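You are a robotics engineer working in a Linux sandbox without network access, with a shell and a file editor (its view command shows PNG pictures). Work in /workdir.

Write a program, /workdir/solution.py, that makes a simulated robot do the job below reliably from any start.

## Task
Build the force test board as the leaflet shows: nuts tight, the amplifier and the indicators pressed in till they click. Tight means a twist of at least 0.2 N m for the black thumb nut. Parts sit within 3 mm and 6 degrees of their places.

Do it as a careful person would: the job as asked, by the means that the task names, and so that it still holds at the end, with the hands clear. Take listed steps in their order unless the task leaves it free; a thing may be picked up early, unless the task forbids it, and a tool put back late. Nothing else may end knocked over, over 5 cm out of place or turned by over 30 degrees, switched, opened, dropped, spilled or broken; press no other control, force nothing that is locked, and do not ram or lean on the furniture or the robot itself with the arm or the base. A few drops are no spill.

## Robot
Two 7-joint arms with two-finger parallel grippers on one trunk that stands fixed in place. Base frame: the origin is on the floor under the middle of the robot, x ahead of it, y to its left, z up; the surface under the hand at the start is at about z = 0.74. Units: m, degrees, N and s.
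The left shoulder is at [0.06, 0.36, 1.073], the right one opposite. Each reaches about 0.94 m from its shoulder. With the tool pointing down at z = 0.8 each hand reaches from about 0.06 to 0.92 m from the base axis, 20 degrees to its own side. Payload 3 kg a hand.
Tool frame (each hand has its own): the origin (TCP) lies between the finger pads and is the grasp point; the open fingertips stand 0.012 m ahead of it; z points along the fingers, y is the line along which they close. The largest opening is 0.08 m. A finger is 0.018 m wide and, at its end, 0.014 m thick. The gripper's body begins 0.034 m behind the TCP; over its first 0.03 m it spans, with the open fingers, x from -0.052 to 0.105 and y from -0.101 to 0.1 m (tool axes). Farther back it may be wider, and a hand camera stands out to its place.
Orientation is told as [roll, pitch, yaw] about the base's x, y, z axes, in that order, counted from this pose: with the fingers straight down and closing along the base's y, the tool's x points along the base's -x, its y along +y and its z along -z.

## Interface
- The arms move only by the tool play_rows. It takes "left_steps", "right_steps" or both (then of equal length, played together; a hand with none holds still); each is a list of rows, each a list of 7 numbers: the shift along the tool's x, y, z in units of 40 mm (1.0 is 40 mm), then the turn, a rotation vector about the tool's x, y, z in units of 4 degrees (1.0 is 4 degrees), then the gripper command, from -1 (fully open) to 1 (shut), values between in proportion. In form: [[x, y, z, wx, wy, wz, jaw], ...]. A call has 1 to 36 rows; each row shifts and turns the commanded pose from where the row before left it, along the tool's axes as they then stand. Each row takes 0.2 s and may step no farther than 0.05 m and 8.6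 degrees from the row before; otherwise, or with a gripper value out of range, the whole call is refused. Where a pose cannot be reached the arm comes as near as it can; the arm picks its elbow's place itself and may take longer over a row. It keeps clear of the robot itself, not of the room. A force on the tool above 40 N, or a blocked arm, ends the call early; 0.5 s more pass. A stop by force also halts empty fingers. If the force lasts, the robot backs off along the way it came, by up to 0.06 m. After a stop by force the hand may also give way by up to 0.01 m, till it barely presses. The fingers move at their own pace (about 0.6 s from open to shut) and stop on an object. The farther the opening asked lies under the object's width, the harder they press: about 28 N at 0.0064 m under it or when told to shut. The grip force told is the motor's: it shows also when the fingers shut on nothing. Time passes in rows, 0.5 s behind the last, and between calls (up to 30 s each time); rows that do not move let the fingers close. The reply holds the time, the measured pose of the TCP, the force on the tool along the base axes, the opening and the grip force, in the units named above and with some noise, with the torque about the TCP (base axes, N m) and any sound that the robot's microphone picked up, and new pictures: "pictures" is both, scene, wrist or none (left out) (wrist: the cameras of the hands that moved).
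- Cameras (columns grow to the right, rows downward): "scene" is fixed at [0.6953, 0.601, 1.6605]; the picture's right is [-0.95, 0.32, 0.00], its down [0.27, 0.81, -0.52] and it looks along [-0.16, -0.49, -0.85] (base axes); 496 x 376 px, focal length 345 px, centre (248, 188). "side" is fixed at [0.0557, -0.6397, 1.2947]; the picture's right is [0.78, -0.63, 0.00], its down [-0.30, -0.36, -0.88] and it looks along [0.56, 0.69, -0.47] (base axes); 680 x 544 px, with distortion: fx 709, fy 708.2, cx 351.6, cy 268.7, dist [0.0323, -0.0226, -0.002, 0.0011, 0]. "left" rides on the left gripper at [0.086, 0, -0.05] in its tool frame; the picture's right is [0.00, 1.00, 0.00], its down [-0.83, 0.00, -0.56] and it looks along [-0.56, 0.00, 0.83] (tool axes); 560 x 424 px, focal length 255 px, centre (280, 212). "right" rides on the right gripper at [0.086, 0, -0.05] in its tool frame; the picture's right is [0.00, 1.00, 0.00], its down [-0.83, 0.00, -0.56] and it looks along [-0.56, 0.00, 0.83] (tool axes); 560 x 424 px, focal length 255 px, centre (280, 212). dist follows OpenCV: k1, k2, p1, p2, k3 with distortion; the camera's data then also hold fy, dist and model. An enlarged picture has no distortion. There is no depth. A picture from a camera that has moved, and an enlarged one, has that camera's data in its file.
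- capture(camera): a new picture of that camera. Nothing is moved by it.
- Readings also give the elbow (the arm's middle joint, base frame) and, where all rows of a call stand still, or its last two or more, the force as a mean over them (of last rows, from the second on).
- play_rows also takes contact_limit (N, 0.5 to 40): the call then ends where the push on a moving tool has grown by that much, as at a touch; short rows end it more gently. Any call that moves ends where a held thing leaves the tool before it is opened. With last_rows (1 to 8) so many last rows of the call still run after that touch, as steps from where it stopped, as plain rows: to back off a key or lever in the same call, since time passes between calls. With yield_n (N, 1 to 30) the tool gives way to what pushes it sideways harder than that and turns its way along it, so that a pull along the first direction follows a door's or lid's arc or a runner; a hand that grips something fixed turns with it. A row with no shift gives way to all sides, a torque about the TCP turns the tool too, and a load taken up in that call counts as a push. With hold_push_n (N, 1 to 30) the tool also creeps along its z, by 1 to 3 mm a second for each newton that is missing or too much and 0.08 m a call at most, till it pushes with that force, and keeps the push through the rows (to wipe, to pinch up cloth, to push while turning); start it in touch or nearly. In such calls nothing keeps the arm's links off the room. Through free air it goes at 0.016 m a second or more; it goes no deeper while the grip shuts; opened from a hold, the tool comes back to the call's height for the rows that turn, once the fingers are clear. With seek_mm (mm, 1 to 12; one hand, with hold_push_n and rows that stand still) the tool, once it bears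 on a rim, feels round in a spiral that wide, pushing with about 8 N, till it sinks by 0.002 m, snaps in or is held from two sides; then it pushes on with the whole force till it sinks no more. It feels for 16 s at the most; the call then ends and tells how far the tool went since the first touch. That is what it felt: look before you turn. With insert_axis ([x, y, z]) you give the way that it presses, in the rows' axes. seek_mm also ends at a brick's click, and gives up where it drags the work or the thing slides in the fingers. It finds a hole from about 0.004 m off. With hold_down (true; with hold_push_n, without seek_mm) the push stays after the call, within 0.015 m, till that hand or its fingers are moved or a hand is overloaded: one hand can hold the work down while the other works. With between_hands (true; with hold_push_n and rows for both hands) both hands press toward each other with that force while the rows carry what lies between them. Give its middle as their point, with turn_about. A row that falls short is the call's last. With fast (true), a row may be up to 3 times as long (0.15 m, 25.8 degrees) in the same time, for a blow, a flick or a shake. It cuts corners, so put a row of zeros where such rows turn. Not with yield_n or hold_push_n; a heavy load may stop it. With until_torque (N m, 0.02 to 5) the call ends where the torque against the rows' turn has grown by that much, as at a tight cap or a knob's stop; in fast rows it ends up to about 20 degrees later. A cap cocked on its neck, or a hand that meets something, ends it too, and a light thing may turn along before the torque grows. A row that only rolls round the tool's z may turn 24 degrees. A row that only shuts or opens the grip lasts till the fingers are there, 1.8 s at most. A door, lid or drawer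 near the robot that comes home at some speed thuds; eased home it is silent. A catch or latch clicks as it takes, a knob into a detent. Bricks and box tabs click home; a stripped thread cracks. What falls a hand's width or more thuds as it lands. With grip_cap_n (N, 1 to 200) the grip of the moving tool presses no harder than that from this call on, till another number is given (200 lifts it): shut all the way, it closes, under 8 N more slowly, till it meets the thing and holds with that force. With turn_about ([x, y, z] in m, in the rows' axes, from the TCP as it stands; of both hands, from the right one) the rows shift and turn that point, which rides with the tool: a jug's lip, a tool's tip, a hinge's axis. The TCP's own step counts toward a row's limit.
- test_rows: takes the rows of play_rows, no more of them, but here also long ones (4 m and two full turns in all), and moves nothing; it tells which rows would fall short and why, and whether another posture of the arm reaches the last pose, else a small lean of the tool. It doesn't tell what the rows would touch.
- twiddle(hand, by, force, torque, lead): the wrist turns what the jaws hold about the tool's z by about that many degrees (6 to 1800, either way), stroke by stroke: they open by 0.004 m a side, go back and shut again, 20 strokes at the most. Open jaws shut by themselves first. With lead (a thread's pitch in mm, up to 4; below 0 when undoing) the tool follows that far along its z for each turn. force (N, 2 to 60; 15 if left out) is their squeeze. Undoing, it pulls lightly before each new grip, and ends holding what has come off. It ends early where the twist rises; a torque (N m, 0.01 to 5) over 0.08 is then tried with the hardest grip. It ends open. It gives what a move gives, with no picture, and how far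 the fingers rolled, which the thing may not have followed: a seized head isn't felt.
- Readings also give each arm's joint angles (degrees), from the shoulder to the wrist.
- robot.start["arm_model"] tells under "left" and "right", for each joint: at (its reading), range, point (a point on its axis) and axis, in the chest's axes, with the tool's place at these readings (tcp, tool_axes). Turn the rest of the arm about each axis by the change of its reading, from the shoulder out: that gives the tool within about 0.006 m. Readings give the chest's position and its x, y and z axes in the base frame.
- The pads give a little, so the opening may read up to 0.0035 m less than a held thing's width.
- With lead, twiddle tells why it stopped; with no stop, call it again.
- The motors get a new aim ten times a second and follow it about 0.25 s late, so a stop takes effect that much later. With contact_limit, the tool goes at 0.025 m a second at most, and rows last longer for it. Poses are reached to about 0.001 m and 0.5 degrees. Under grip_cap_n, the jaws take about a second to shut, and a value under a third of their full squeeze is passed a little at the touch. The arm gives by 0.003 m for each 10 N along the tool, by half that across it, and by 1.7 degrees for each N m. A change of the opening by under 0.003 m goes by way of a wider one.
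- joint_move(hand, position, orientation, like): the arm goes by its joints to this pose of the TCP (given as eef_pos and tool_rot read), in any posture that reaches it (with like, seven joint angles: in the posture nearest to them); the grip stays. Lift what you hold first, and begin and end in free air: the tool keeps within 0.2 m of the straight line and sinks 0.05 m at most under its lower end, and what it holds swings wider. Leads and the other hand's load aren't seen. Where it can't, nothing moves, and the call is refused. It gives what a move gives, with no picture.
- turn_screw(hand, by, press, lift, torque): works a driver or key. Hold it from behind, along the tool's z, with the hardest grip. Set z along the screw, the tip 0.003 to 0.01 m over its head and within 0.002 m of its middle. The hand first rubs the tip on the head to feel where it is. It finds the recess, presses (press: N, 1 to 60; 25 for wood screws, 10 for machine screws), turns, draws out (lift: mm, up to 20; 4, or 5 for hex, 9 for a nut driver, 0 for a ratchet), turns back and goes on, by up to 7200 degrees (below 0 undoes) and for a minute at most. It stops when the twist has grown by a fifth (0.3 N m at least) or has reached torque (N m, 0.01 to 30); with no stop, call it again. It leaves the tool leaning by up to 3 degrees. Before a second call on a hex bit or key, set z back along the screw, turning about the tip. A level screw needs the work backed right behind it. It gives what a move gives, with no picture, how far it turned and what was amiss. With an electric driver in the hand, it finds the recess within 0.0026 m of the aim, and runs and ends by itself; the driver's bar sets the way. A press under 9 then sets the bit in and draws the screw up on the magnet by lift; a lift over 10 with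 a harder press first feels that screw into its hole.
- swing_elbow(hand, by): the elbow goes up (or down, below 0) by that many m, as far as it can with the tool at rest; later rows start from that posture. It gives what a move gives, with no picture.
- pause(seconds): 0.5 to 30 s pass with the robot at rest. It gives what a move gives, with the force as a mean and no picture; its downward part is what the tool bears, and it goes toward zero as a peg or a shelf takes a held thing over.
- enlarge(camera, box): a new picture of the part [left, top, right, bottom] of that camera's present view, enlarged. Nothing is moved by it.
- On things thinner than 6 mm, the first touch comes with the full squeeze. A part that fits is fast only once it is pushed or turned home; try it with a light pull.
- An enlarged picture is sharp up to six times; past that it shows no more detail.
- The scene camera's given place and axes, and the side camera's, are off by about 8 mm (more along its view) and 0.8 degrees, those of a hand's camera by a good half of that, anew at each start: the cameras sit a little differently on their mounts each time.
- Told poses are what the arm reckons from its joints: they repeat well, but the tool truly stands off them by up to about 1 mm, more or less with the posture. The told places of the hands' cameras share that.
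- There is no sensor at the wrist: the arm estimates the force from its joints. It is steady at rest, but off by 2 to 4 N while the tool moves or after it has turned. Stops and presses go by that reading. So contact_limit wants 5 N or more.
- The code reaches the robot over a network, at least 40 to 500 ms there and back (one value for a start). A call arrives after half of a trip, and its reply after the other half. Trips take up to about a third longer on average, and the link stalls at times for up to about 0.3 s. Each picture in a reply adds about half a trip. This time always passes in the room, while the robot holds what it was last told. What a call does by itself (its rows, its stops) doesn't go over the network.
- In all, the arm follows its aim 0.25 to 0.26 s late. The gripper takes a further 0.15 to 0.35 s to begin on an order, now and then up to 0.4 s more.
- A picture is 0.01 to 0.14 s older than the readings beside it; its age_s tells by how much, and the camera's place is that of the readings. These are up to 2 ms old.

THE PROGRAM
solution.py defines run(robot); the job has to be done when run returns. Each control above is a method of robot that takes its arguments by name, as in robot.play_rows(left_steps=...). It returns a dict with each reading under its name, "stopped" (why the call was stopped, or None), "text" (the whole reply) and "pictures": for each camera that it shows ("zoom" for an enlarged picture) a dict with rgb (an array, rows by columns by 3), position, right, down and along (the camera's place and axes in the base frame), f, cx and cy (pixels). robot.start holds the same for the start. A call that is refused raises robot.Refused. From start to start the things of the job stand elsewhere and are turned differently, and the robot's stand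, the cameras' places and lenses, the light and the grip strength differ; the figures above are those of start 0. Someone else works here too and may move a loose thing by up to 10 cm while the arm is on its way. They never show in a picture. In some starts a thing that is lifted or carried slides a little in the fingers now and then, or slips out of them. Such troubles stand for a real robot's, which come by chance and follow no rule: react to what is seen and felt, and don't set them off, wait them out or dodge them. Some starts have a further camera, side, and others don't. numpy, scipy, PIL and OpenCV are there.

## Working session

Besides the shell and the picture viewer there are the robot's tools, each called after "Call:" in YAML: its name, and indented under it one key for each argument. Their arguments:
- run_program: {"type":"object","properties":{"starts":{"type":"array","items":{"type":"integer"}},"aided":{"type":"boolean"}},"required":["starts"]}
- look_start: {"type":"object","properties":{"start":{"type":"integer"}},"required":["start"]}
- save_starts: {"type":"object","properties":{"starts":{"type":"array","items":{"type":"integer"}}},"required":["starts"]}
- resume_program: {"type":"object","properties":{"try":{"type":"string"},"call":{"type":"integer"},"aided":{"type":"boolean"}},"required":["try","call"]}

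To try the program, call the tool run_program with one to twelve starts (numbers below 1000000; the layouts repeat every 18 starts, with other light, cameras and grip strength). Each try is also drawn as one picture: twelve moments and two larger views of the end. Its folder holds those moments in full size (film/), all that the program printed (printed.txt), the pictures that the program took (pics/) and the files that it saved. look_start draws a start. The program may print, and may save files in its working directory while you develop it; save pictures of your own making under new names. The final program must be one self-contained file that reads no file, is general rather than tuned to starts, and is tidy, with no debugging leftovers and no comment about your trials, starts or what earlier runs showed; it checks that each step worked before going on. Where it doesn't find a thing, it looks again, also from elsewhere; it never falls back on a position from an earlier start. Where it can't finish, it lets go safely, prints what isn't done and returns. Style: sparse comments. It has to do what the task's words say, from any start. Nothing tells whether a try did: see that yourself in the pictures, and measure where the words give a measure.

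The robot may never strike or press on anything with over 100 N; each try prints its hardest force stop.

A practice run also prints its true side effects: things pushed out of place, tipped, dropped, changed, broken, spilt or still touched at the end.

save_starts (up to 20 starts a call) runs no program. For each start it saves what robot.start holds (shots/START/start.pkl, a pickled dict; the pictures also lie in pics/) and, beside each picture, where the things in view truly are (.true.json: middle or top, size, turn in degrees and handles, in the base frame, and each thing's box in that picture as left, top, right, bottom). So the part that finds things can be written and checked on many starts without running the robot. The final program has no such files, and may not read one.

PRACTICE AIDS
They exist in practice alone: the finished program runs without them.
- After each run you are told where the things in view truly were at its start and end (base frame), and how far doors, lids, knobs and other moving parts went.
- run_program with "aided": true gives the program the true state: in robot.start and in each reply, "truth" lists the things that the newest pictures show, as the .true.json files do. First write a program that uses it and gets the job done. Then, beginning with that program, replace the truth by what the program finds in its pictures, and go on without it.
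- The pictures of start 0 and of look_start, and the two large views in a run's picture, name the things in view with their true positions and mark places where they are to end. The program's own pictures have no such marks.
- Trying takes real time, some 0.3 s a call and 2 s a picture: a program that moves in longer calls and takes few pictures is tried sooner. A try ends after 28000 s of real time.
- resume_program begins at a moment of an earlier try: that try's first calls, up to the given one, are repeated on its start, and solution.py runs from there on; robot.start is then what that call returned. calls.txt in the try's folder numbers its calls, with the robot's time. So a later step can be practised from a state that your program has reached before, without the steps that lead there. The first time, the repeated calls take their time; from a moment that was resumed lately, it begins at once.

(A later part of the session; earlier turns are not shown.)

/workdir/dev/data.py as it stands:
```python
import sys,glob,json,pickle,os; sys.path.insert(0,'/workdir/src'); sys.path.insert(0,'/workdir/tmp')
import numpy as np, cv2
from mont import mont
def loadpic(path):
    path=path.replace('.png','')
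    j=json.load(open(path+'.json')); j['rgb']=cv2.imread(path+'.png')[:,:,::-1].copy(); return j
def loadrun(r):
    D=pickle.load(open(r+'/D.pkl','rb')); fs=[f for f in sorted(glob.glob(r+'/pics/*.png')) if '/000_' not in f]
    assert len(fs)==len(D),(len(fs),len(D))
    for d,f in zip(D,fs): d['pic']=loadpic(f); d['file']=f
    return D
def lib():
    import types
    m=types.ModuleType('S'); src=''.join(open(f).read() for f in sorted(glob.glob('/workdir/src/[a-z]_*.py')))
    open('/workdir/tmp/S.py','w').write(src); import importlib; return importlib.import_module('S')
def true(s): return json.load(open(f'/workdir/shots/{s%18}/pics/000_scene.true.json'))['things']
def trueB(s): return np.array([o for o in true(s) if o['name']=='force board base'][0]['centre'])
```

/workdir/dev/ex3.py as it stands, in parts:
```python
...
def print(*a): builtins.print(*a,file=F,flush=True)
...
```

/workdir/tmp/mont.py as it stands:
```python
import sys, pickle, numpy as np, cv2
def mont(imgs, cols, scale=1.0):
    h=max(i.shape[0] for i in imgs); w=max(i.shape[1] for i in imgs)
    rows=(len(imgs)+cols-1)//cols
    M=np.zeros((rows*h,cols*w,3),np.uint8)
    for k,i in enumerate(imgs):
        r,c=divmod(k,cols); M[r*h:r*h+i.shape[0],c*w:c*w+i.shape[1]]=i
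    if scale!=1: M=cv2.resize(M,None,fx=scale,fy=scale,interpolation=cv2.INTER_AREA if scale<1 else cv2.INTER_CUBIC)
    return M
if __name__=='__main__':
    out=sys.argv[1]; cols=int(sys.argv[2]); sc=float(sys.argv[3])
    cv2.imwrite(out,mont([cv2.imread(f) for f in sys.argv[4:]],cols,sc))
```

```bash
cd /workdir && cut -c1-420 runs/009_start16/log.txt | sed "s/'size.*'yaw'/yaw/; s/'foot_top_z.*}//" | cut -c1-420
```

```text
{'name': 'rubber damper', 'centre': [0.476, 0.303, 0.745], yaw: -3.0, 'tilt': 0, 
grip rubber damper t 14.0 [0.4763, 0.3028, 0.7552] F [0.0, 2.3, -0.7] w 0.0373 None []
  held {'name': 'rubber damper', 'centre': [0.591, 0.103, 0.795], yaw: 90.0, 'tilt': 0,  [0.5901, 0.1048, 0.8047]
amp down t 22.3 [0.5892, 0.1075, 0.7849] F [1.0, -0.7, -0.3] w 0.0373 stopped in row 1 (right hand): the force on the tool changed by as much as was asked; the commanded pose now lies on the row's line, as far along as the tool got ["stopped in row 1 (right hand): the force on the tool changed by as much as was asked; the commanded pose now lies on the row's line, as far along as the tool got"]
amp push 5 t 23.9 [0.5892, 0.1073, 0.7849] F [-1.5, -3.3, 5.5] w 0.0373 None []
  held {'name': 'rubber damper', 'centre': [0.59, 0.106, 0.775], yaw: 90.0, 'tilt': 0,  [0.5892, 0.1073, 0.7849]
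amp push 10 t 26.5 [0.5892, 0.1073, 0.7848] F [-2.7, -4.3, 9.6] w 0.0373 None []
  held {'name': 'rubber damper', 'centre': [0.59, 0.106, 0.775], yaw: 90.0, 'tilt': 0,  [0.5893, 0.1074, 0.7848]
amp push 15 t 29.1 [0.5894, 0.1077, 0.7818] F [-4.3, -2.6, 13.9] w 0.0374 None []
  held {'name': 'rubber damper', 'centre': [0.59, 0.106, 0.775], yaw: 90.0, 'tilt': 0,  [0.5895, 0.1077, 0.7818]
amp push 20 t 31.7 [0.5895, 0.1077, 0.7801] F [-7.1, -5.2, 21.0] w 0.0373 None []
  held {'name': 'rubber damper', 'centre': [0.59, 0.106, 0.775], yaw: 90.0, 'tilt': 0,  [0.5896, 0.1078, 0.7801]
amp push 28 t 34.2 [0.5897, 0.1079, 0.78] F [-9.6, -8.2, 27.2] w 0.0373 None []
  held {'name': 'rubber damper', 'centre': [0.59, 0.106, 0.775], yaw: 90.0, 'tilt': 0,  [0.5898, 0.1079, 0.78]
[{'name': 'rubber damper', 'centre': [0.591, 0.106, 0.775], yaw: -14.0, 'tilt': 0, ]
grip rubber damper t 53.9 [0.5914, 0.1064, 0.7883] F [1.5, 0.3, -0.7] w 0.037 None []
  held {'name': 'rubber damper', 'centre': [0.589, 0.01, 0.832], yaw: 90.0, 'tilt': 0,  [0.5896, 0.0099, 0.8452]
ring t 60.0 [0.5903, 0.0102, 0.8149] F [-0.5, -1.3, 0.8] w 0.037 None []
grip rubber damper t 70.4 [0.7063, 0.3421, 0.763] F [-0.2, 0.6, 1.7] w 0.0367 None []
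  held {'name': 'rubber damper', 'centre': [0.59, 0.2, 0.836], yaw: -14.0, 'tilt': 0,  [0.5903, 0.2002, 0.8444]
ring t 76.9 [0.5905, 0.2004, 0.8149] F [0.6, -1.5, -0.8] w 0.0367 None []
grip load cell t 86.9 [0.594, 0.3959, 0.7682] F [-2.6, 1.3, 0.5] w 0.0331 None []
  held {'name': 'load cell', 'centre': [0.59, 0.01, 0.834], yaw: -84.0, 'tilt': 0,  [0.5904, 0.0101, 0.8443]
ring t 94.5 [0.5903, 0.0104, 0.8145] F [-0.5, 3.2, -0.4] w 0.0331 None []
grip load cell t 105.6 [0.7924, 0.4108, 0.754] F [0.1, -1.6, -0.6] w 0.0332 None []
  held {'name': 'load cell', 'centre': [0.59, 0.2, 0.839], yaw: -21.0, 'tilt': 0,  [0.5903, 0.1999, 0.8453]
ring t 112.9 [0.5901, 0.2002, 0.8151] F [-0.7, 2.5, -1.4] w 0.0332 None []
grip brass spacer t 122.3 [0.6397, 0.4675, 0.7633] F [-0.1, 1.4, 0.8] w 0.0232 None []
  held {'name': 'brass spacer', 'centre': [0.591, 0.01, 0.835], yaw: 37.0, 'tilt': 0,  [0.5904, 0.0096, 0.8443]
ring t 131.3 [0.5895, 0.0099, 0.8151] F [-1.4, -2.8, 1.3] w 0.0232 None []
grip brass spacer t 140.6 [0.7749, 0.2103, 0.7596] F [1.5, -1.5, 1.9] w 0.0229 None []
  held {'name': 'brass spacer', 'centre': [0.591, 0.2, 0.836], yaw: 72.0, 'tilt': 28,  [0.5901, 0.1997, 0.8458]
ring t 146.9 [0.5906, 0.2001, 0.8315] F [2.6, 2.8, -0.9] w 0.0229 stopped in row 1 (left hand): the force on the tool changed by as much as was asked; the commanded pose now lies on the row's line, as far along as the tool got ["stopped in row 1 (left hand): the force on the tool changed by as much as was asked; the commanded pose now lies on the row's line, as far along as the tool got"]
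seek t 155.1 [0.589, 0.2, 0.8017] F [-1.0, 0.9, -0.7] w 0.023 stopped in row 2 (left hand): it sank and bears again, or is held from two sides; the commanded pose is now the measured one ['the left tool went since the first touch: [-0.0018, -0.0001, -0.0296]', 'stopped in row 2 (left hand): it sank and bears again, or is held from two sides; the commanded pose is now the measured one']
grip white lamp panel t 166.7 [0.715, 0.1049, 0.7683] F [2.4, -0.3, 0.5] w 0.055 None []
  held {'name': 'white lamp panel', 'centre': [0.59, 0.105, 0.837], yaw: -90.0, 'tilt': 0,  [0.5904, 0.1048, 0.8395]
panel t 173.6 [0.5909, 0.1044, 0.803] F [1.7, 1.8, 0.6] w 0.055 stopped in row 1 (left hand): the force on the tool changed by as much as was asked; the commanded pose now lies on the row's line, as far along as the tool got ["stopped in row 1 (left hand): the force on the tool changed by as much as was asked; the commanded pose now lies on the row's line, as far along as the tool got"]
  held {'name': 'white lamp panel', 'centre': [0.591, 0.105, 0.801], yaw: -90.0, 'tilt': 0,  [0.5909, 0.1044, 0.803]
[{'name': 'rubber damper', 'centre': [0.59, 0.01, 0.767], yaw: 37.0, 'tilt': 0, 'foot_top_z': [0.788, 0.797
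grip black thumb nut t 187.0 [0.5424, -0.3236, 0.7541] F [1.0, -0.9, 3.2] w 0.0266 None []
  held {'name': 'black thumb nut', 'centre': [0.591, 0.009, 0.837], yaw: 46.0, 'tilt': 2,  [0.59, 0.0099, 0.8441]
nut t 195.6 [0.5893, 0.0106, 0.8266] F [1.6, -0.1, 2.5] w 0.0265 stopped in row 1 (right hand): the force on the tool changed by as much as was asked; the commanded pose now lies on the row's line, as far along as the tool got ["stopped in row 1 (right hand): the force on the tool changed by as much as was asked; the commanded pose now lies on the row's line, as far along as the tool got"]
  held {'name': 'black thumb nut', 'centre': [0.59, 0.01, 0.819], yaw: 46.0, 'tilt': 0,  [0.5893, 0.0106, 0.8266]
twiddle t 261.7 [0.5894, 0.0104, 0.8224] F [1.2, 1.9, 0.9] w 0.0418 None ['fingers rolled: 990.0', 'strokes: 7']
  held {'name': 'black thumb nut', 'centre': [0.59, 0.01, 0.816], yaw: 139.0, 'tilt': 0,  [0.5894, 0.0104, 0.8224]
twiddle t 325.0 [0.5898, 0.0102, 0.8185] F [0.8, 0.8, 1.7] w 0.0415 None ['fingers rolled: 900.0', 'strokes: 6']
  held {'name': 'black thumb nut', 'centre': [0.59, 0.01, 0.813], yaw: -36.0, 'tilt': 0,  [0.5898, 0.0102, 0.8185]
twiddle t 386.4 [0.5884, 0.01, 0.8194] F [0.3, 1.6, 0.3] w 0.0415 the twist at the wrist rose to the torque asked for ['fingers rolled: 631.0', 'strokes: 6', 'stopped: the twist at the wrist rose to the torque asked for']
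  held {'name': 'black thumb nut', 'centre': [0.589, 0.01, 0.812], yaw: 28.0, 'tilt': 0,  [0.5884, 0.01, 0.8194]
twiddle t 456.3 [0.5882, 0.0098, 0.8219] F [1.1, 0.4, 0.1] w 0.0414 None ['fingers rolled: 980.0', 'strokes: 6']
  held {'name': 'black thumb nut', 'centre': [0.589, 0.009, 0.812], yaw: 26.0, 'tilt': 0,  [0.5884, 0.0098, 0.8219]
twiddle t 528.3 [0.5885, 0.0083, 0.8214] F [1.2, 2.9, 0.1] w 0.0413 None ['fingers rolled: 900.0', 'strokes: 6']
  held {'name': 'black thumb nut', 'centre': [0.589, 0.009, 0.812], yaw: 24.0, 'tilt': 0,  [0.5884, 0.0083, 0.8214]
grip black thumb nut t 540.2 [0.5181, 0.0184, 0.764] F [0.0, -1.0, 2.1] w 0.0265 None []
  held {'name': 'black thumb nut', 'centre': [0.59, 0.2, 0.838], yaw: -44.0, 'tilt': 0,  [0.5902, 0.2005, 0.8448]
nut t 546.5 [0.5906, 0.2007, 0.836] F [-1.2, 0.3, 0.5] w 0.0265 stopped in row 1 (right hand): the force on the tool changed by as much as was asked; the commanded pose now lies on the row's line, as far along as the tool got ["stopped in row 1 (right hand): the force on the tool changed by as much as was asked; the commanded pose now lies on the row's line, as far along as the tool got"]
  held {'name': 'black thumb nut', 'centre': [0.59, 0.2, 0.829], yaw: -44.0, 'tilt': 0,  [0.5906, 0.2007, 0.836]
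twiddle t 611.9 [0.5899, 0.1994, 0.8326] F [-1.6, -0.2, 0.3] w 0.042 None ['fingers rolled: 960.0', 'strokes: 6']
  held {'name': 'black thumb nut', 'centre': [0.59, 0.199, 0.816], yaw: 88.0, 'tilt': 0,  [0.5899, 0.1994, 0.8326]
twiddle t 677.8 [0.5893, 0.1994, 0.8286] F [-2.4, -0.2, 0.2] w 0.041 None ['fingers rolled: 900.0', 'strokes: 6']
  held {'name': 'black thumb nut', 'centre': [0.59, 0.199, 0.813], yaw: -91.0, 'tilt': 0,  [0.5893, 0.1994, 0.8286]
twiddle t 743.5 [0.589, 0.2001, 0.8274] F [-1.7, 0.9, 1.0] w 0.0413 None ['fingers rolled: 900.0', 'strokes: 6']
  held {'name': 'black thumb nut', 'centre': [0.59, 0.199, 0.812], yaw: -109.0, 'tilt': 0,  [0.589, 0.2001, 0.8274]
twiddle t 808.0 [0.5892, 0.2002, 0.8254] F [-1.7, 0.8, 0.7] w 0.0414 None ['fingers rolled: 900.0', 'strokes: 6']
  held {'name': 'black thumb nut', 'centre': [0.59, 0.199, 0.812], yaw: -111.0, 'tilt': 0,  [0.5892, 0.2002, 0.8253]
twiddle t 874.3 [0.5894, 0.1992, 0.8251] F [-1.7, -0.4, 1.5] w 0.0415 None ['fingers rolled: 900.0', 'strokes: 6']
  held {'name': 'black thumb nut', 'centre': [0.59, 0.199, 0.812], yaw: -115.0, 'tilt': 0,  [0.5892, 0.199, 0.8251]
grip green indicator t 888.3 [0.7774, -0.0716, 0.7624] F [-0.7, -0.7, 1.5] w 0.0132 None []
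  held {'name': 'green indicator', 'centre': [0.579, 0.105, 0.822], yaw: 10.0, 'tilt': 0,  [0.5781, 0.1055, 0.8329]
ind t 894.6 [0.5775, 0.1056, 0.8267] F [-0.5, -0.9, 0.3] w 0.0132 stopped in row 1 (right hand): the force on the tool changed by as much as was asked; the commanded pose now lies on the row's line, as far along as the tool got ["stopped in row 1 (right hand): the force on the tool changed by as much as was asked; the commanded pose now lies on the row's line, as far along as the tool got"]
  held {'name': 'green indicator', 'centre': [0.578, 0.105, 0.815], yaw: 10.0, 'tilt': 0,  [0.5776, 0.1048, 0.8263]
ind push 5 t 897.2 [0.5775, 0.1048, 0.8209] F [-2.6, -5.1, 1.3] w 0.0132 None []
  held {'name': 'green indicator', 'centre': [0.578, 0.105, 0.81], yaw: 10.0, 'tilt': 1,  [0.5775, 0.1048, 0.8209]
ind push 10 t 899.8 [0.577, 0.104, 0.8198] F [-5.0, -7.8, 8.7] w 0.0132 None ['heard: snap']
  held {'name': 'green indicator', 'centre': [0.578, 0.104, 0.809], yaw: 10.0, 'tilt': 1,  [0.577, 0.1041, 0.8198]
ind push 15 t 902.3 [0.577, 0.1046, 0.8189] F [-6.1, -10.1, 13.9] w 0.0132 None []
  held {'name': 'green indicator', 'centre': [0.578, 0.104, 0.809], yaw: 10.0, 'tilt': 1,  [0.5771, 0.1047, 0.8189]
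ind push 20 t 904.9 [0.577, 0.1058, 0.8171] F [-9.3, -10.4, 20.0] w 0.0133 None []
  held {'name': 'green indicator', 'centre': [0.578, 0.104, 0.809], yaw: 10.0, 'tilt': 1,  [0.5771, 0.1058, 0.8171]
ind push 28 t 907.5 [0.5772, 0.1059, 0.8171] F [-12.3, -13.1, 27.3] w 0.0133 None []
  held {'name': 'green indicator', 'centre': [0.578, 0.104, 0.809], yaw: 10.0, 'tilt': 1,  [0.5772, 0.1059, 0.8171]
grip red indicator t 919.0 [0.6159, -0.3334, 0.7596] F [0.0, -0.3, 1.9] w 0.013 None []
  held {'name': 'red indicator', 'centre': [0.578, 0.158, 0.825], yaw: -34.0, 'tilt': 0,  [0.5774, 0.1589, 0.8326]
ind t 928.1 [0.5771, 0.1591, 0.8177] F [0.0, 2.8, 1.7] w 0.013 stopped in row 1 (right hand): the force on the tool changed by as much as was asked; the commanded pose now lies on the row's line, as far along as the tool got ["stopped in row 1 (right hand): the force on the tool changed by as much as was asked; the commanded pose now lies on the row's line, as far along as the tool got"]
  held {'name': 'red indicator', 'centre': [0.578, 0.159, 0.81], yaw: -34.0, 'tilt': 0,  [0.5775, 0.1595, 0.8177]
ind push 5 t 930.7 [0.5772, 0.1596, 0.8171] F [0.5, -0.8, 5.1] w 0.013 None ['heard: snap']
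  held {'name': 'red indicator', 'centre': [0.578, 0.159, 0.809], yaw: -34.0, 'tilt': 0,  [0.5772, 0.1596, 0.8171]
ind push 10 t 933.2 [0.5772, 0.1597, 0.8171] F [0.4, -0.8, 9.4] w 0.013 None []
  held {'name': 'red indicator', 'centre': [0.578, 0.159, 0.809], yaw: -34.0, 'tilt': 0,  [0.5772, 0.1597, 0.8171]
ind push 15 t 935.8 [0.5772, 0.1597, 0.8171] F [-1.8, -3.3, 15.1] w 0.013 None []
  held {'name': 'red indicator', 'centre': [0.578, 0.159, 0.809], yaw: -34.0, 'tilt': 0,  [0.5772, 0.1598, 0.8171]
ind push 20 t 938.4 [0.5772, 0.1598, 0.8171] F [-3.6, -5.3, 20.2] w 0.013 None []
  held {'name': 'red indicator', 'centre': [0.578, 0.159, 0.809], yaw: -34.0, 'tilt': 0,  [0.5773, 0.1599, 0.8171]
ind push 28 t 941.0 [0.5773, 0.16, 0.8171] F [-6.6, -8.5, 27.1] w 0.013 None []
  held {'name': 'red indicator', 'centre': [0.578, 0.16, 0.809], yaw: -34.0, 'tilt': 0,  [0.5773, 0.16, 0.8171]
grip red indicator t 951.1 [0.5209, -0.0616, 0.7698] F [0.6, -1.4, 0.8] w 0.013 None []
  held {'name': 'red indicator', 'centre': [0.602, 0.132, 0.825], yaw: -177.0, 'tilt': 0,  [0.6018, 0.1323, 0.8334]
ind t 957.7 [0.6015, 0.132, 0.8171] F [0.7, 1.1, 1.5] w 0.013 stopped in row 1 (right hand): the force on the tool changed by as much as was asked; the commanded pose now lies on the row's line, as far along as the tool got ["stopped in row 1 (right hand): the force on the tool changed by as much as was asked; the commanded pose now lies on the row's line, as far along as the tool got"]
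  held {'name': 'red indicator', 'centre': [0.603, 0.132, 0.809], yaw: -177.0, 'tilt': 0,  [0.6018, 0.1325, 0.8172]
ind push 5 t 960.3 [0.6018, 0.1324, 0.8171] F [-0.4, -1.5, 3.9] w 0.013 None []
  held {'name': 'red indicator', 'centre': [0.603, 0.132, 0.809], yaw: -177.0, 'tilt': 0,  [0.6018, 0.1324, 0.8171]
ind push 10 t 962.8 [0.6018, 0.1325, 0.8171] F [-2.7, -3.2, 9.3] w 0.013 None []
  held {'name': 'red indicator', 'centre': [0.603, 0.132, 0.809], yaw: -177.0, 'tilt': 0,  [0.6019, 0.1325, 0.8171]
ind push 15 t 965.4 [0.6019, 0.1325, 0.8171] F [-4.8, -4.7, 14.6] w 0.013 None ['heard: snap']
  held {'name': 'red indicator', 'centre': [0.603, 0.132, 0.809], yaw: -177.0, 'tilt': 1,  [0.6019, 0.1325, 0.8171]
ind push 20 t 968.0 [0.602, 0.1326, 0.8169] F [-6.6, -6.9, 20.2] w 0.013 None []
  held {'name': 'red indicator', 'centre': [0.603, 0.132, 0.809], yaw: -177.0, 'tilt': 1,  [0.602, 0.1326, 0.8169]
ind push 28 t 970.5 [0.6021, 0.1327, 0.8169] F [-9.4, -9.8, 27.3] w 0.013 None []
  held {'name': 'red indicator', 'centre': [0.603, 0.132, 0.809], yaw: -177.0, 'tilt': 1,  [0.6022, 0.1328, 0.8169]
grip red indicator t 981.8 [0.6386, -0.1106, 0.7693] F [-1.9, 0.6, 2.7] w 0.0131 None []
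  held {'name': 'red indicator', 'centre': [0.602, 0.078, 0.825], yaw: 143.0, 'tilt': 2,  [0.6016, 0.0782, 0.8328]
ind t 988.3 [0.6016, 0.0783, 0.8175] F [0.5, -0.1, 1.8] w 0.013 stopped in row 1 (right hand): the force on the tool changed by as much as was asked; the commanded pose now lies on the row's line, as far along as the tool got ["stopped in row 1 (right hand): the force on the tool changed by as much as was asked; the commanded pose now lies on the row's line, as far along as the tool got"]
  held {'name': 'red indicator', 'centre': [0.602, 0.078, 0.81], yaw: 143.0, 'tilt': 0,  [0.6015, 0.0783, 0.8176]
ind push 5 t 990.9 [0.6014, 0.0781, 0.817] F [0.1, -1.3, 5.0] w 0.013 None []
  held {'name': 'red indicator', 'centre': [0.602, 0.078, 0.809], yaw: 143.0, 'tilt': 0,  [0.6014, 0.0781, 0.817]
ind push 10 t 993.5 [0.6014, 0.0782, 0.817] F [-1.3, -2.7, 8.7] w 0.013 None []
  held {'name': 'red indicator', 'centre': [0.602, 0.078, 0.809], yaw: 143.0, 'tilt': 0,  [0.6014, 0.0782, 0.817]
ind push 15 t 996.0 [0.6015, 0.0782, 0.817] F [-3.2, -4.8, 14.3] w 0.013 None []
  held {'name': 'red indicator', 'centre': [0.602, 0.078, 0.809], yaw: 143.0, 'tilt': 0,  [0.6015, 0.0783, 0.817]
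ind push 20 t 998.6 [0.6016, 0.0783, 0.817] F [-5.2, -6.6, 20.1] w 0.013 None []
  held {'name': 'red indicator', 'centre': [0.602, 0.078, 0.809], yaw: 143.0, 'tilt': 0,  [0.6016, 0.0783, 0.817]
ind push 28 t 1001.2 [0.6017, 0.0785, 0.817] F [-8.1, -9.8, 29.4] w 0.013 None []
  held {'name': 'red indicator', 'centre': [0.603, 0.078, 0.809], yaw: 143.0, 'tilt': 0,  [0.6018, 0.0785, 0.817]
grip red indicator t 1011.6 [0.4865, 0.0793, 0.7698] F [-0.3, -0.7, 0.9] w 0.0124 None []
  held {'name': 'red indicator', 'centre': [0.58, 0.051, 0.815], yaw: -19.0, 'tilt': 7,  [0.5782, 0.0515, 0.833]
ind t 1017.3 [0.5764, 0.0515, 0.827] F [-0.8, -0.3, 1.9] w 0.0124 stopped in row 1 (right hand): the force on the tool changed by as much as was asked; the commanded pose now lies on the row's line, as far along as the tool got ["stopped in row 1 (right hand): the force on the tool changed by as much as was asked; the commanded pose now lies on the row's line, as far along as the tool got"]
  held {'name': 'red indicator', 'centre': [0.578, 0.051, 0.809], yaw: -19.0, 'tilt': 7,  [0.5764, 0.0515, 0.827]
ind push 5 t 1019.9 [0.5766, 0.0518, 0.8267] F [-1.8, -0.6, 5.3] w 0.0124 None []
  held {'name': 'red indicator', 'centre': [0.578, 0.052, 0.809], yaw: -19.0, 'tilt': 7,  [0.5766, 0.0519, 0.8267]
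ind push 10 t 1022.4 [0.5764, 0.052, 0.8263] F [-3.2, 0.1, 8.8] w 0.0124 None []
  held {'name': 'red indicator', 'centre': [0.578, 0.052, 0.809], yaw: -19.0, 'tilt': 7,  [0.5764, 0.052, 0.8263]
ind push 15 t 1025.0 [0.5777, 0.0519, 0.8252] F [-2.7, -1.9, 14.1] w 0.0125 None ['heard: snap']
  held {'name': 'red indicator', 'centre': [0.578, 0.052, 0.809], yaw: -19.0, 'tilt': 0,  [0.5777, 0.0519, 0.8252]
ind push 20 t 1027.5 [0.5777, 0.0523, 0.8219] F [-2.8, -2.8, 18.0] w 0.0126 None []
  held {'name': 'red indicator', 'centre': [0.578, 0.052, 0.809], yaw: -19.0, 'tilt': 0,  [0.5777, 0.0523, 0.8218]
ind push 28 t 1030.1 [0.5774, 0.0528, 0.8171] F [-3.6, -4.0, 28.5] w 0.0131 None []
  held {'name': 'red indicator', 'centre': [0.578, 0.052, 0.809], yaw: -19.0, 'tilt': 0,  [0.5774, 0.0528, 0.8171]
[{'name': 'rubber damper', 'centre': [0.59, 0.011, 0.767], yaw: 37.0, 'tilt': 0, 'foot_top_z': [0.788, 0.
```

View /workdir/runs/009_start16/film.png

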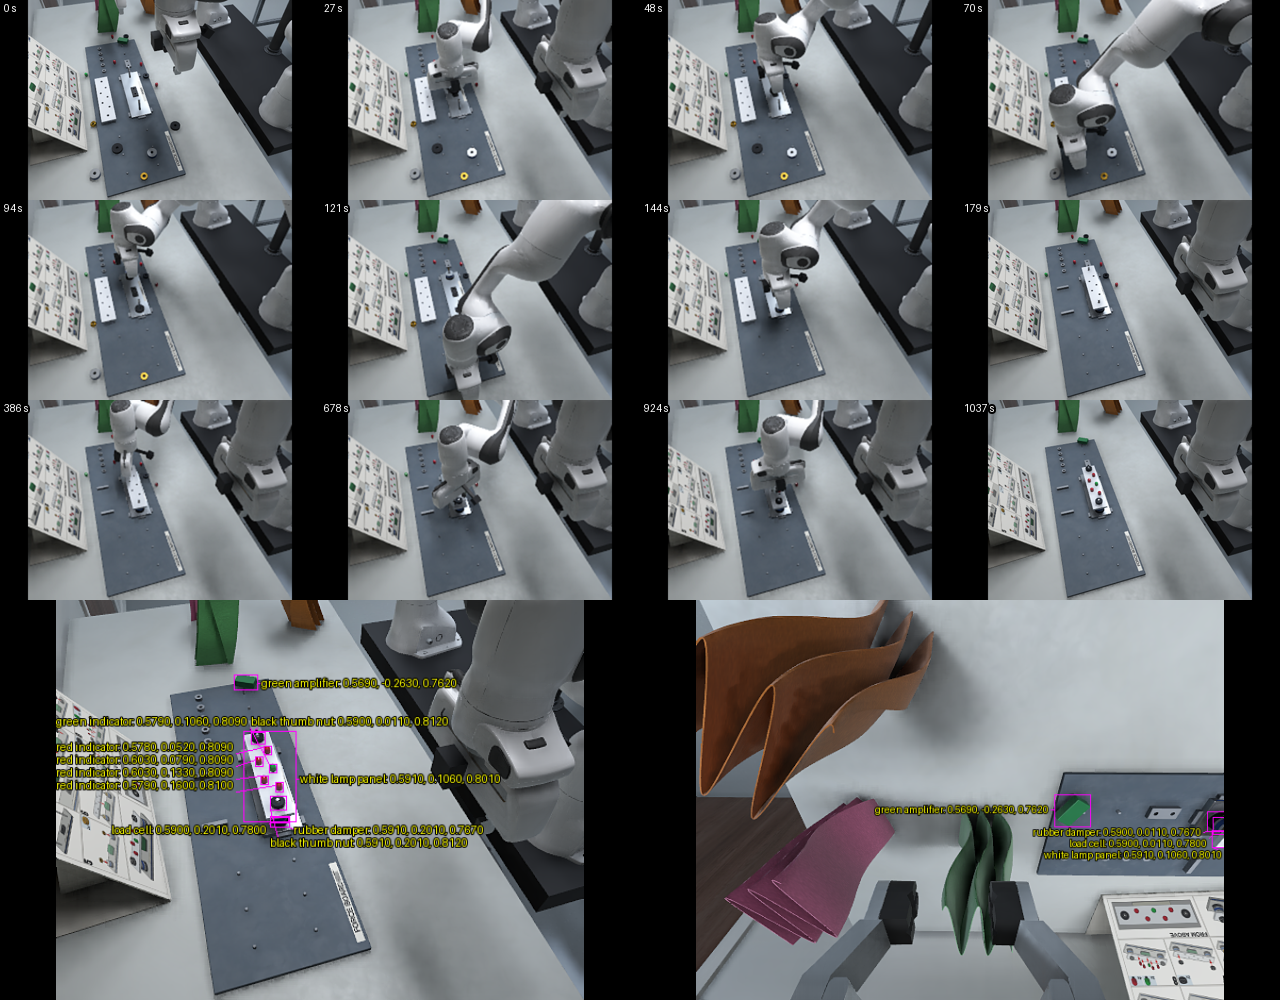

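```bash
cd /workdir
grep -n "twiddle\|nut t" runs/009_start17/log.txt | cut -c1-200; cat > tmp/t.py <<'EOF'
import sys; sys.path.insert(0,'/workdir/dev')
from data import *
ims=[]
for s in (18,19,20,22,23):
    D=loadrun(f'/workdir/runs/007_start{s}')
    P=[d for d in D if d['tag']=='part']
    for d in P[::2]:
        im=d['pic']['rgb'][:,:,::-1].copy(); cv2.putText(im,f"{s}/{d['n']} t{d['o']['tilt']}",(5,40),0,1.3,(0,255,255),3); ims.append(im)
print(len(ims))
cv2.imwrite('/workdir/tmp/m.png',mont(ims[:48],8,0.42))
EOF
python tmp/t.py
```

```text
42:grip black thumb nut t 210.5 [0.6125, -0.3737, 0.7547] F [0.8, -1.6, 1.9] w 0.0261 None []
44:nut t 218.7 [0.6399, -0.0402, 0.8264] F [0.5, 1.7, -0.8] w 0.0261 stopped in row 1 (right hand): the force on the tool changed by as much as was asked; the commanded pose now lies on the row's line
46:twiddle t 284.7 [0.6403, -0.0396, 0.8244] F [1.0, -2.7, -1.4] w 0.0413 None ['fingers rolled: 1000.0', 'strokes: 7']
48:twiddle t 348.6 [0.6395, -0.0406, 0.8226] F [0.2, -2.8, -0.7] w 0.0413 None ['fingers rolled: 900.0', 'strokes: 6']
50:twiddle t 426.3 [0.6397, -0.0406, 0.8214] F [-0.3, -1.4, -2.4] w 0.0414 the twist at the wrist rose to the torque asked for ['fingers rolled: 812.0', 'strokes: 7', 'stopped: the twist at the wrist 
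52:twiddle t 498.1 [0.6391, -0.0416, 0.8214] F [1.1, -0.9, -1.9] w 0.0413 None ['fingers rolled: 970.0', 'strokes: 6']
54:twiddle t 525.1 [0.64, -0.0407, 0.8221] F [-0.7, 1.7, -0.6] w 0.0411 the twist at the wrist rose to the torque asked for ['fingers rolled: 62.0', 'strokes: 3', 'stopped: the twist at the wrist rose
56:grip black thumb nut t 538.6 [0.764, -0.3753, 0.7538] F [-0.1, 1.7, 0.7] w 0.0262 None []
58:nut t 547.7 [0.6395, 0.1492, 0.8259] F [0.4, 3.0, 1.7] w 0.0262 stopped in row 1 (right hand): the force on the tool changed by as much as was asked; the commanded pose now lies on the row's line, 
60:twiddle t 612.3 [0.6403, 0.1493, 0.8224] F [0.6, -1.1, 1.0] w 0.0414 None ['fingers rolled: 970.0', 'strokes: 6']
62:twiddle t 676.0 [0.6405, 0.1481, 0.8188] F [0.6, -1.0, -0.1] w 0.0414 None ['fingers rolled: 900.0', 'strokes: 6']
64:twiddle t 738.2 [0.64, 0.1493, 0.8177] F [1.2, 4.1, 0.0] w 0.0415 it turns too hard, or the strokes slip, at about 0.27 N m ['fingers rolled: 534.0', 'strokes: 6', 'stopped: it turns too hard, or t
66:twiddle t 809.1 [0.6384, 0.1505, 0.8184] F [1.9, -1.7, -0.3] w 0.0415 None ['fingers rolled: 1060.0', 'strokes: 7']
68:twiddle t 847.4 [0.6398, 0.1499, 0.8209] F [0.3, 4.2, -1.6] w 0.0409 the twist at the wrist rose to the torque asked for ['fingers rolled: 221.0', 'strokes: 4', 'stopped: the twist at the wrist ros
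51
```

View /workdir/tmp/m.png

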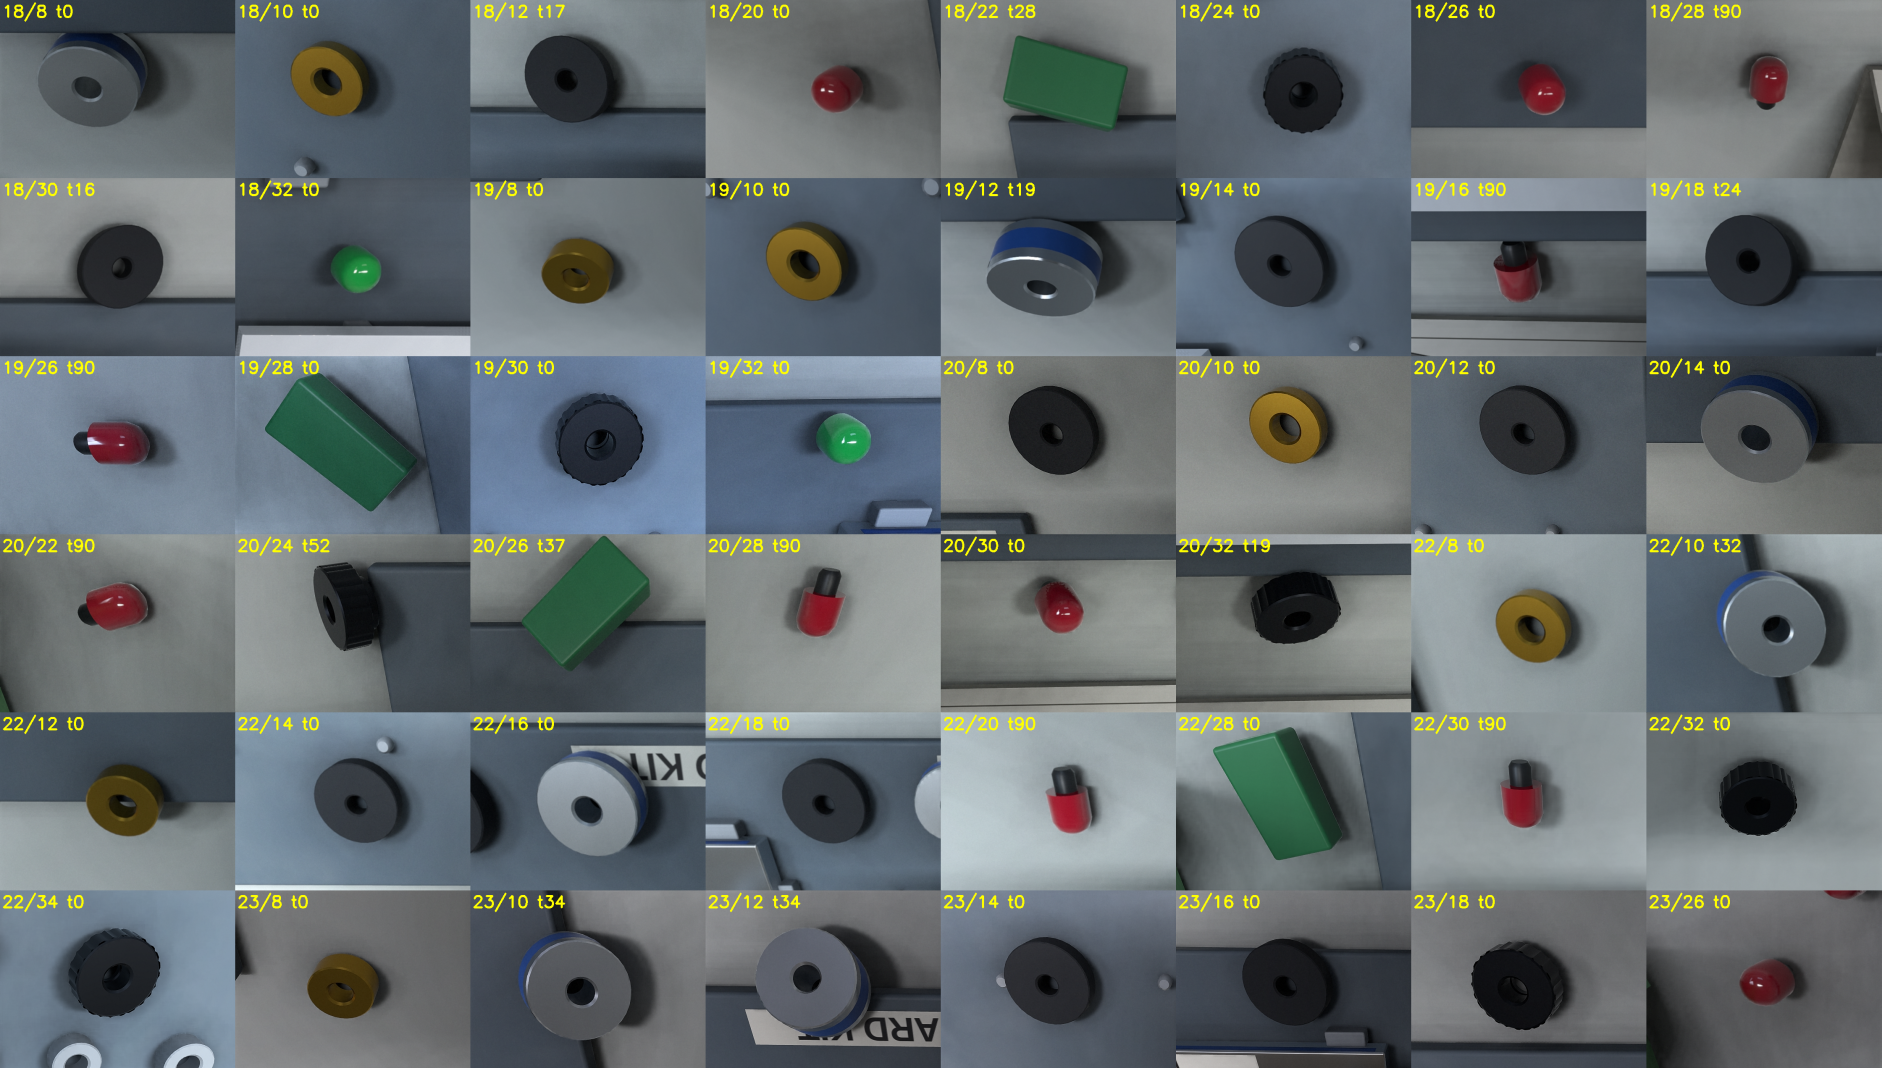

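```bash
cd /workdir && cat > tmp/t.py <<'EOF'
import sys; sys.path.insert(0,'/workdir/dev')
from data import *
ims=[]
for s in (18,20,23):
    D=loadrun(f'/workdir/runs/007_start{s}')
    ims+=[d['pic']['rgb'][:,:,::-1] for d in D if d['tag']=='cal'][s%2:][:3]
cv2.imwrite('/workdir/tmp/m.png',mont(ims,3,1.1))
D=loadrun(f'/workdir/runs/007_start18')
print([(d['tag'],d['side'],round(d['pic']['f'])) for d in D[:9]])
EOF
python tmp/t.py
```

```text
[('first', 'left', 255), ('first', 'right', 255), ('cal', 'left', 342), ('cal', 'left', 512), ('cal', 'left', 393), ('cal', 'left', 362), ('survey', 'left', 255), ('survey', 'left', 255), ('part', 'left', 1532)]
```

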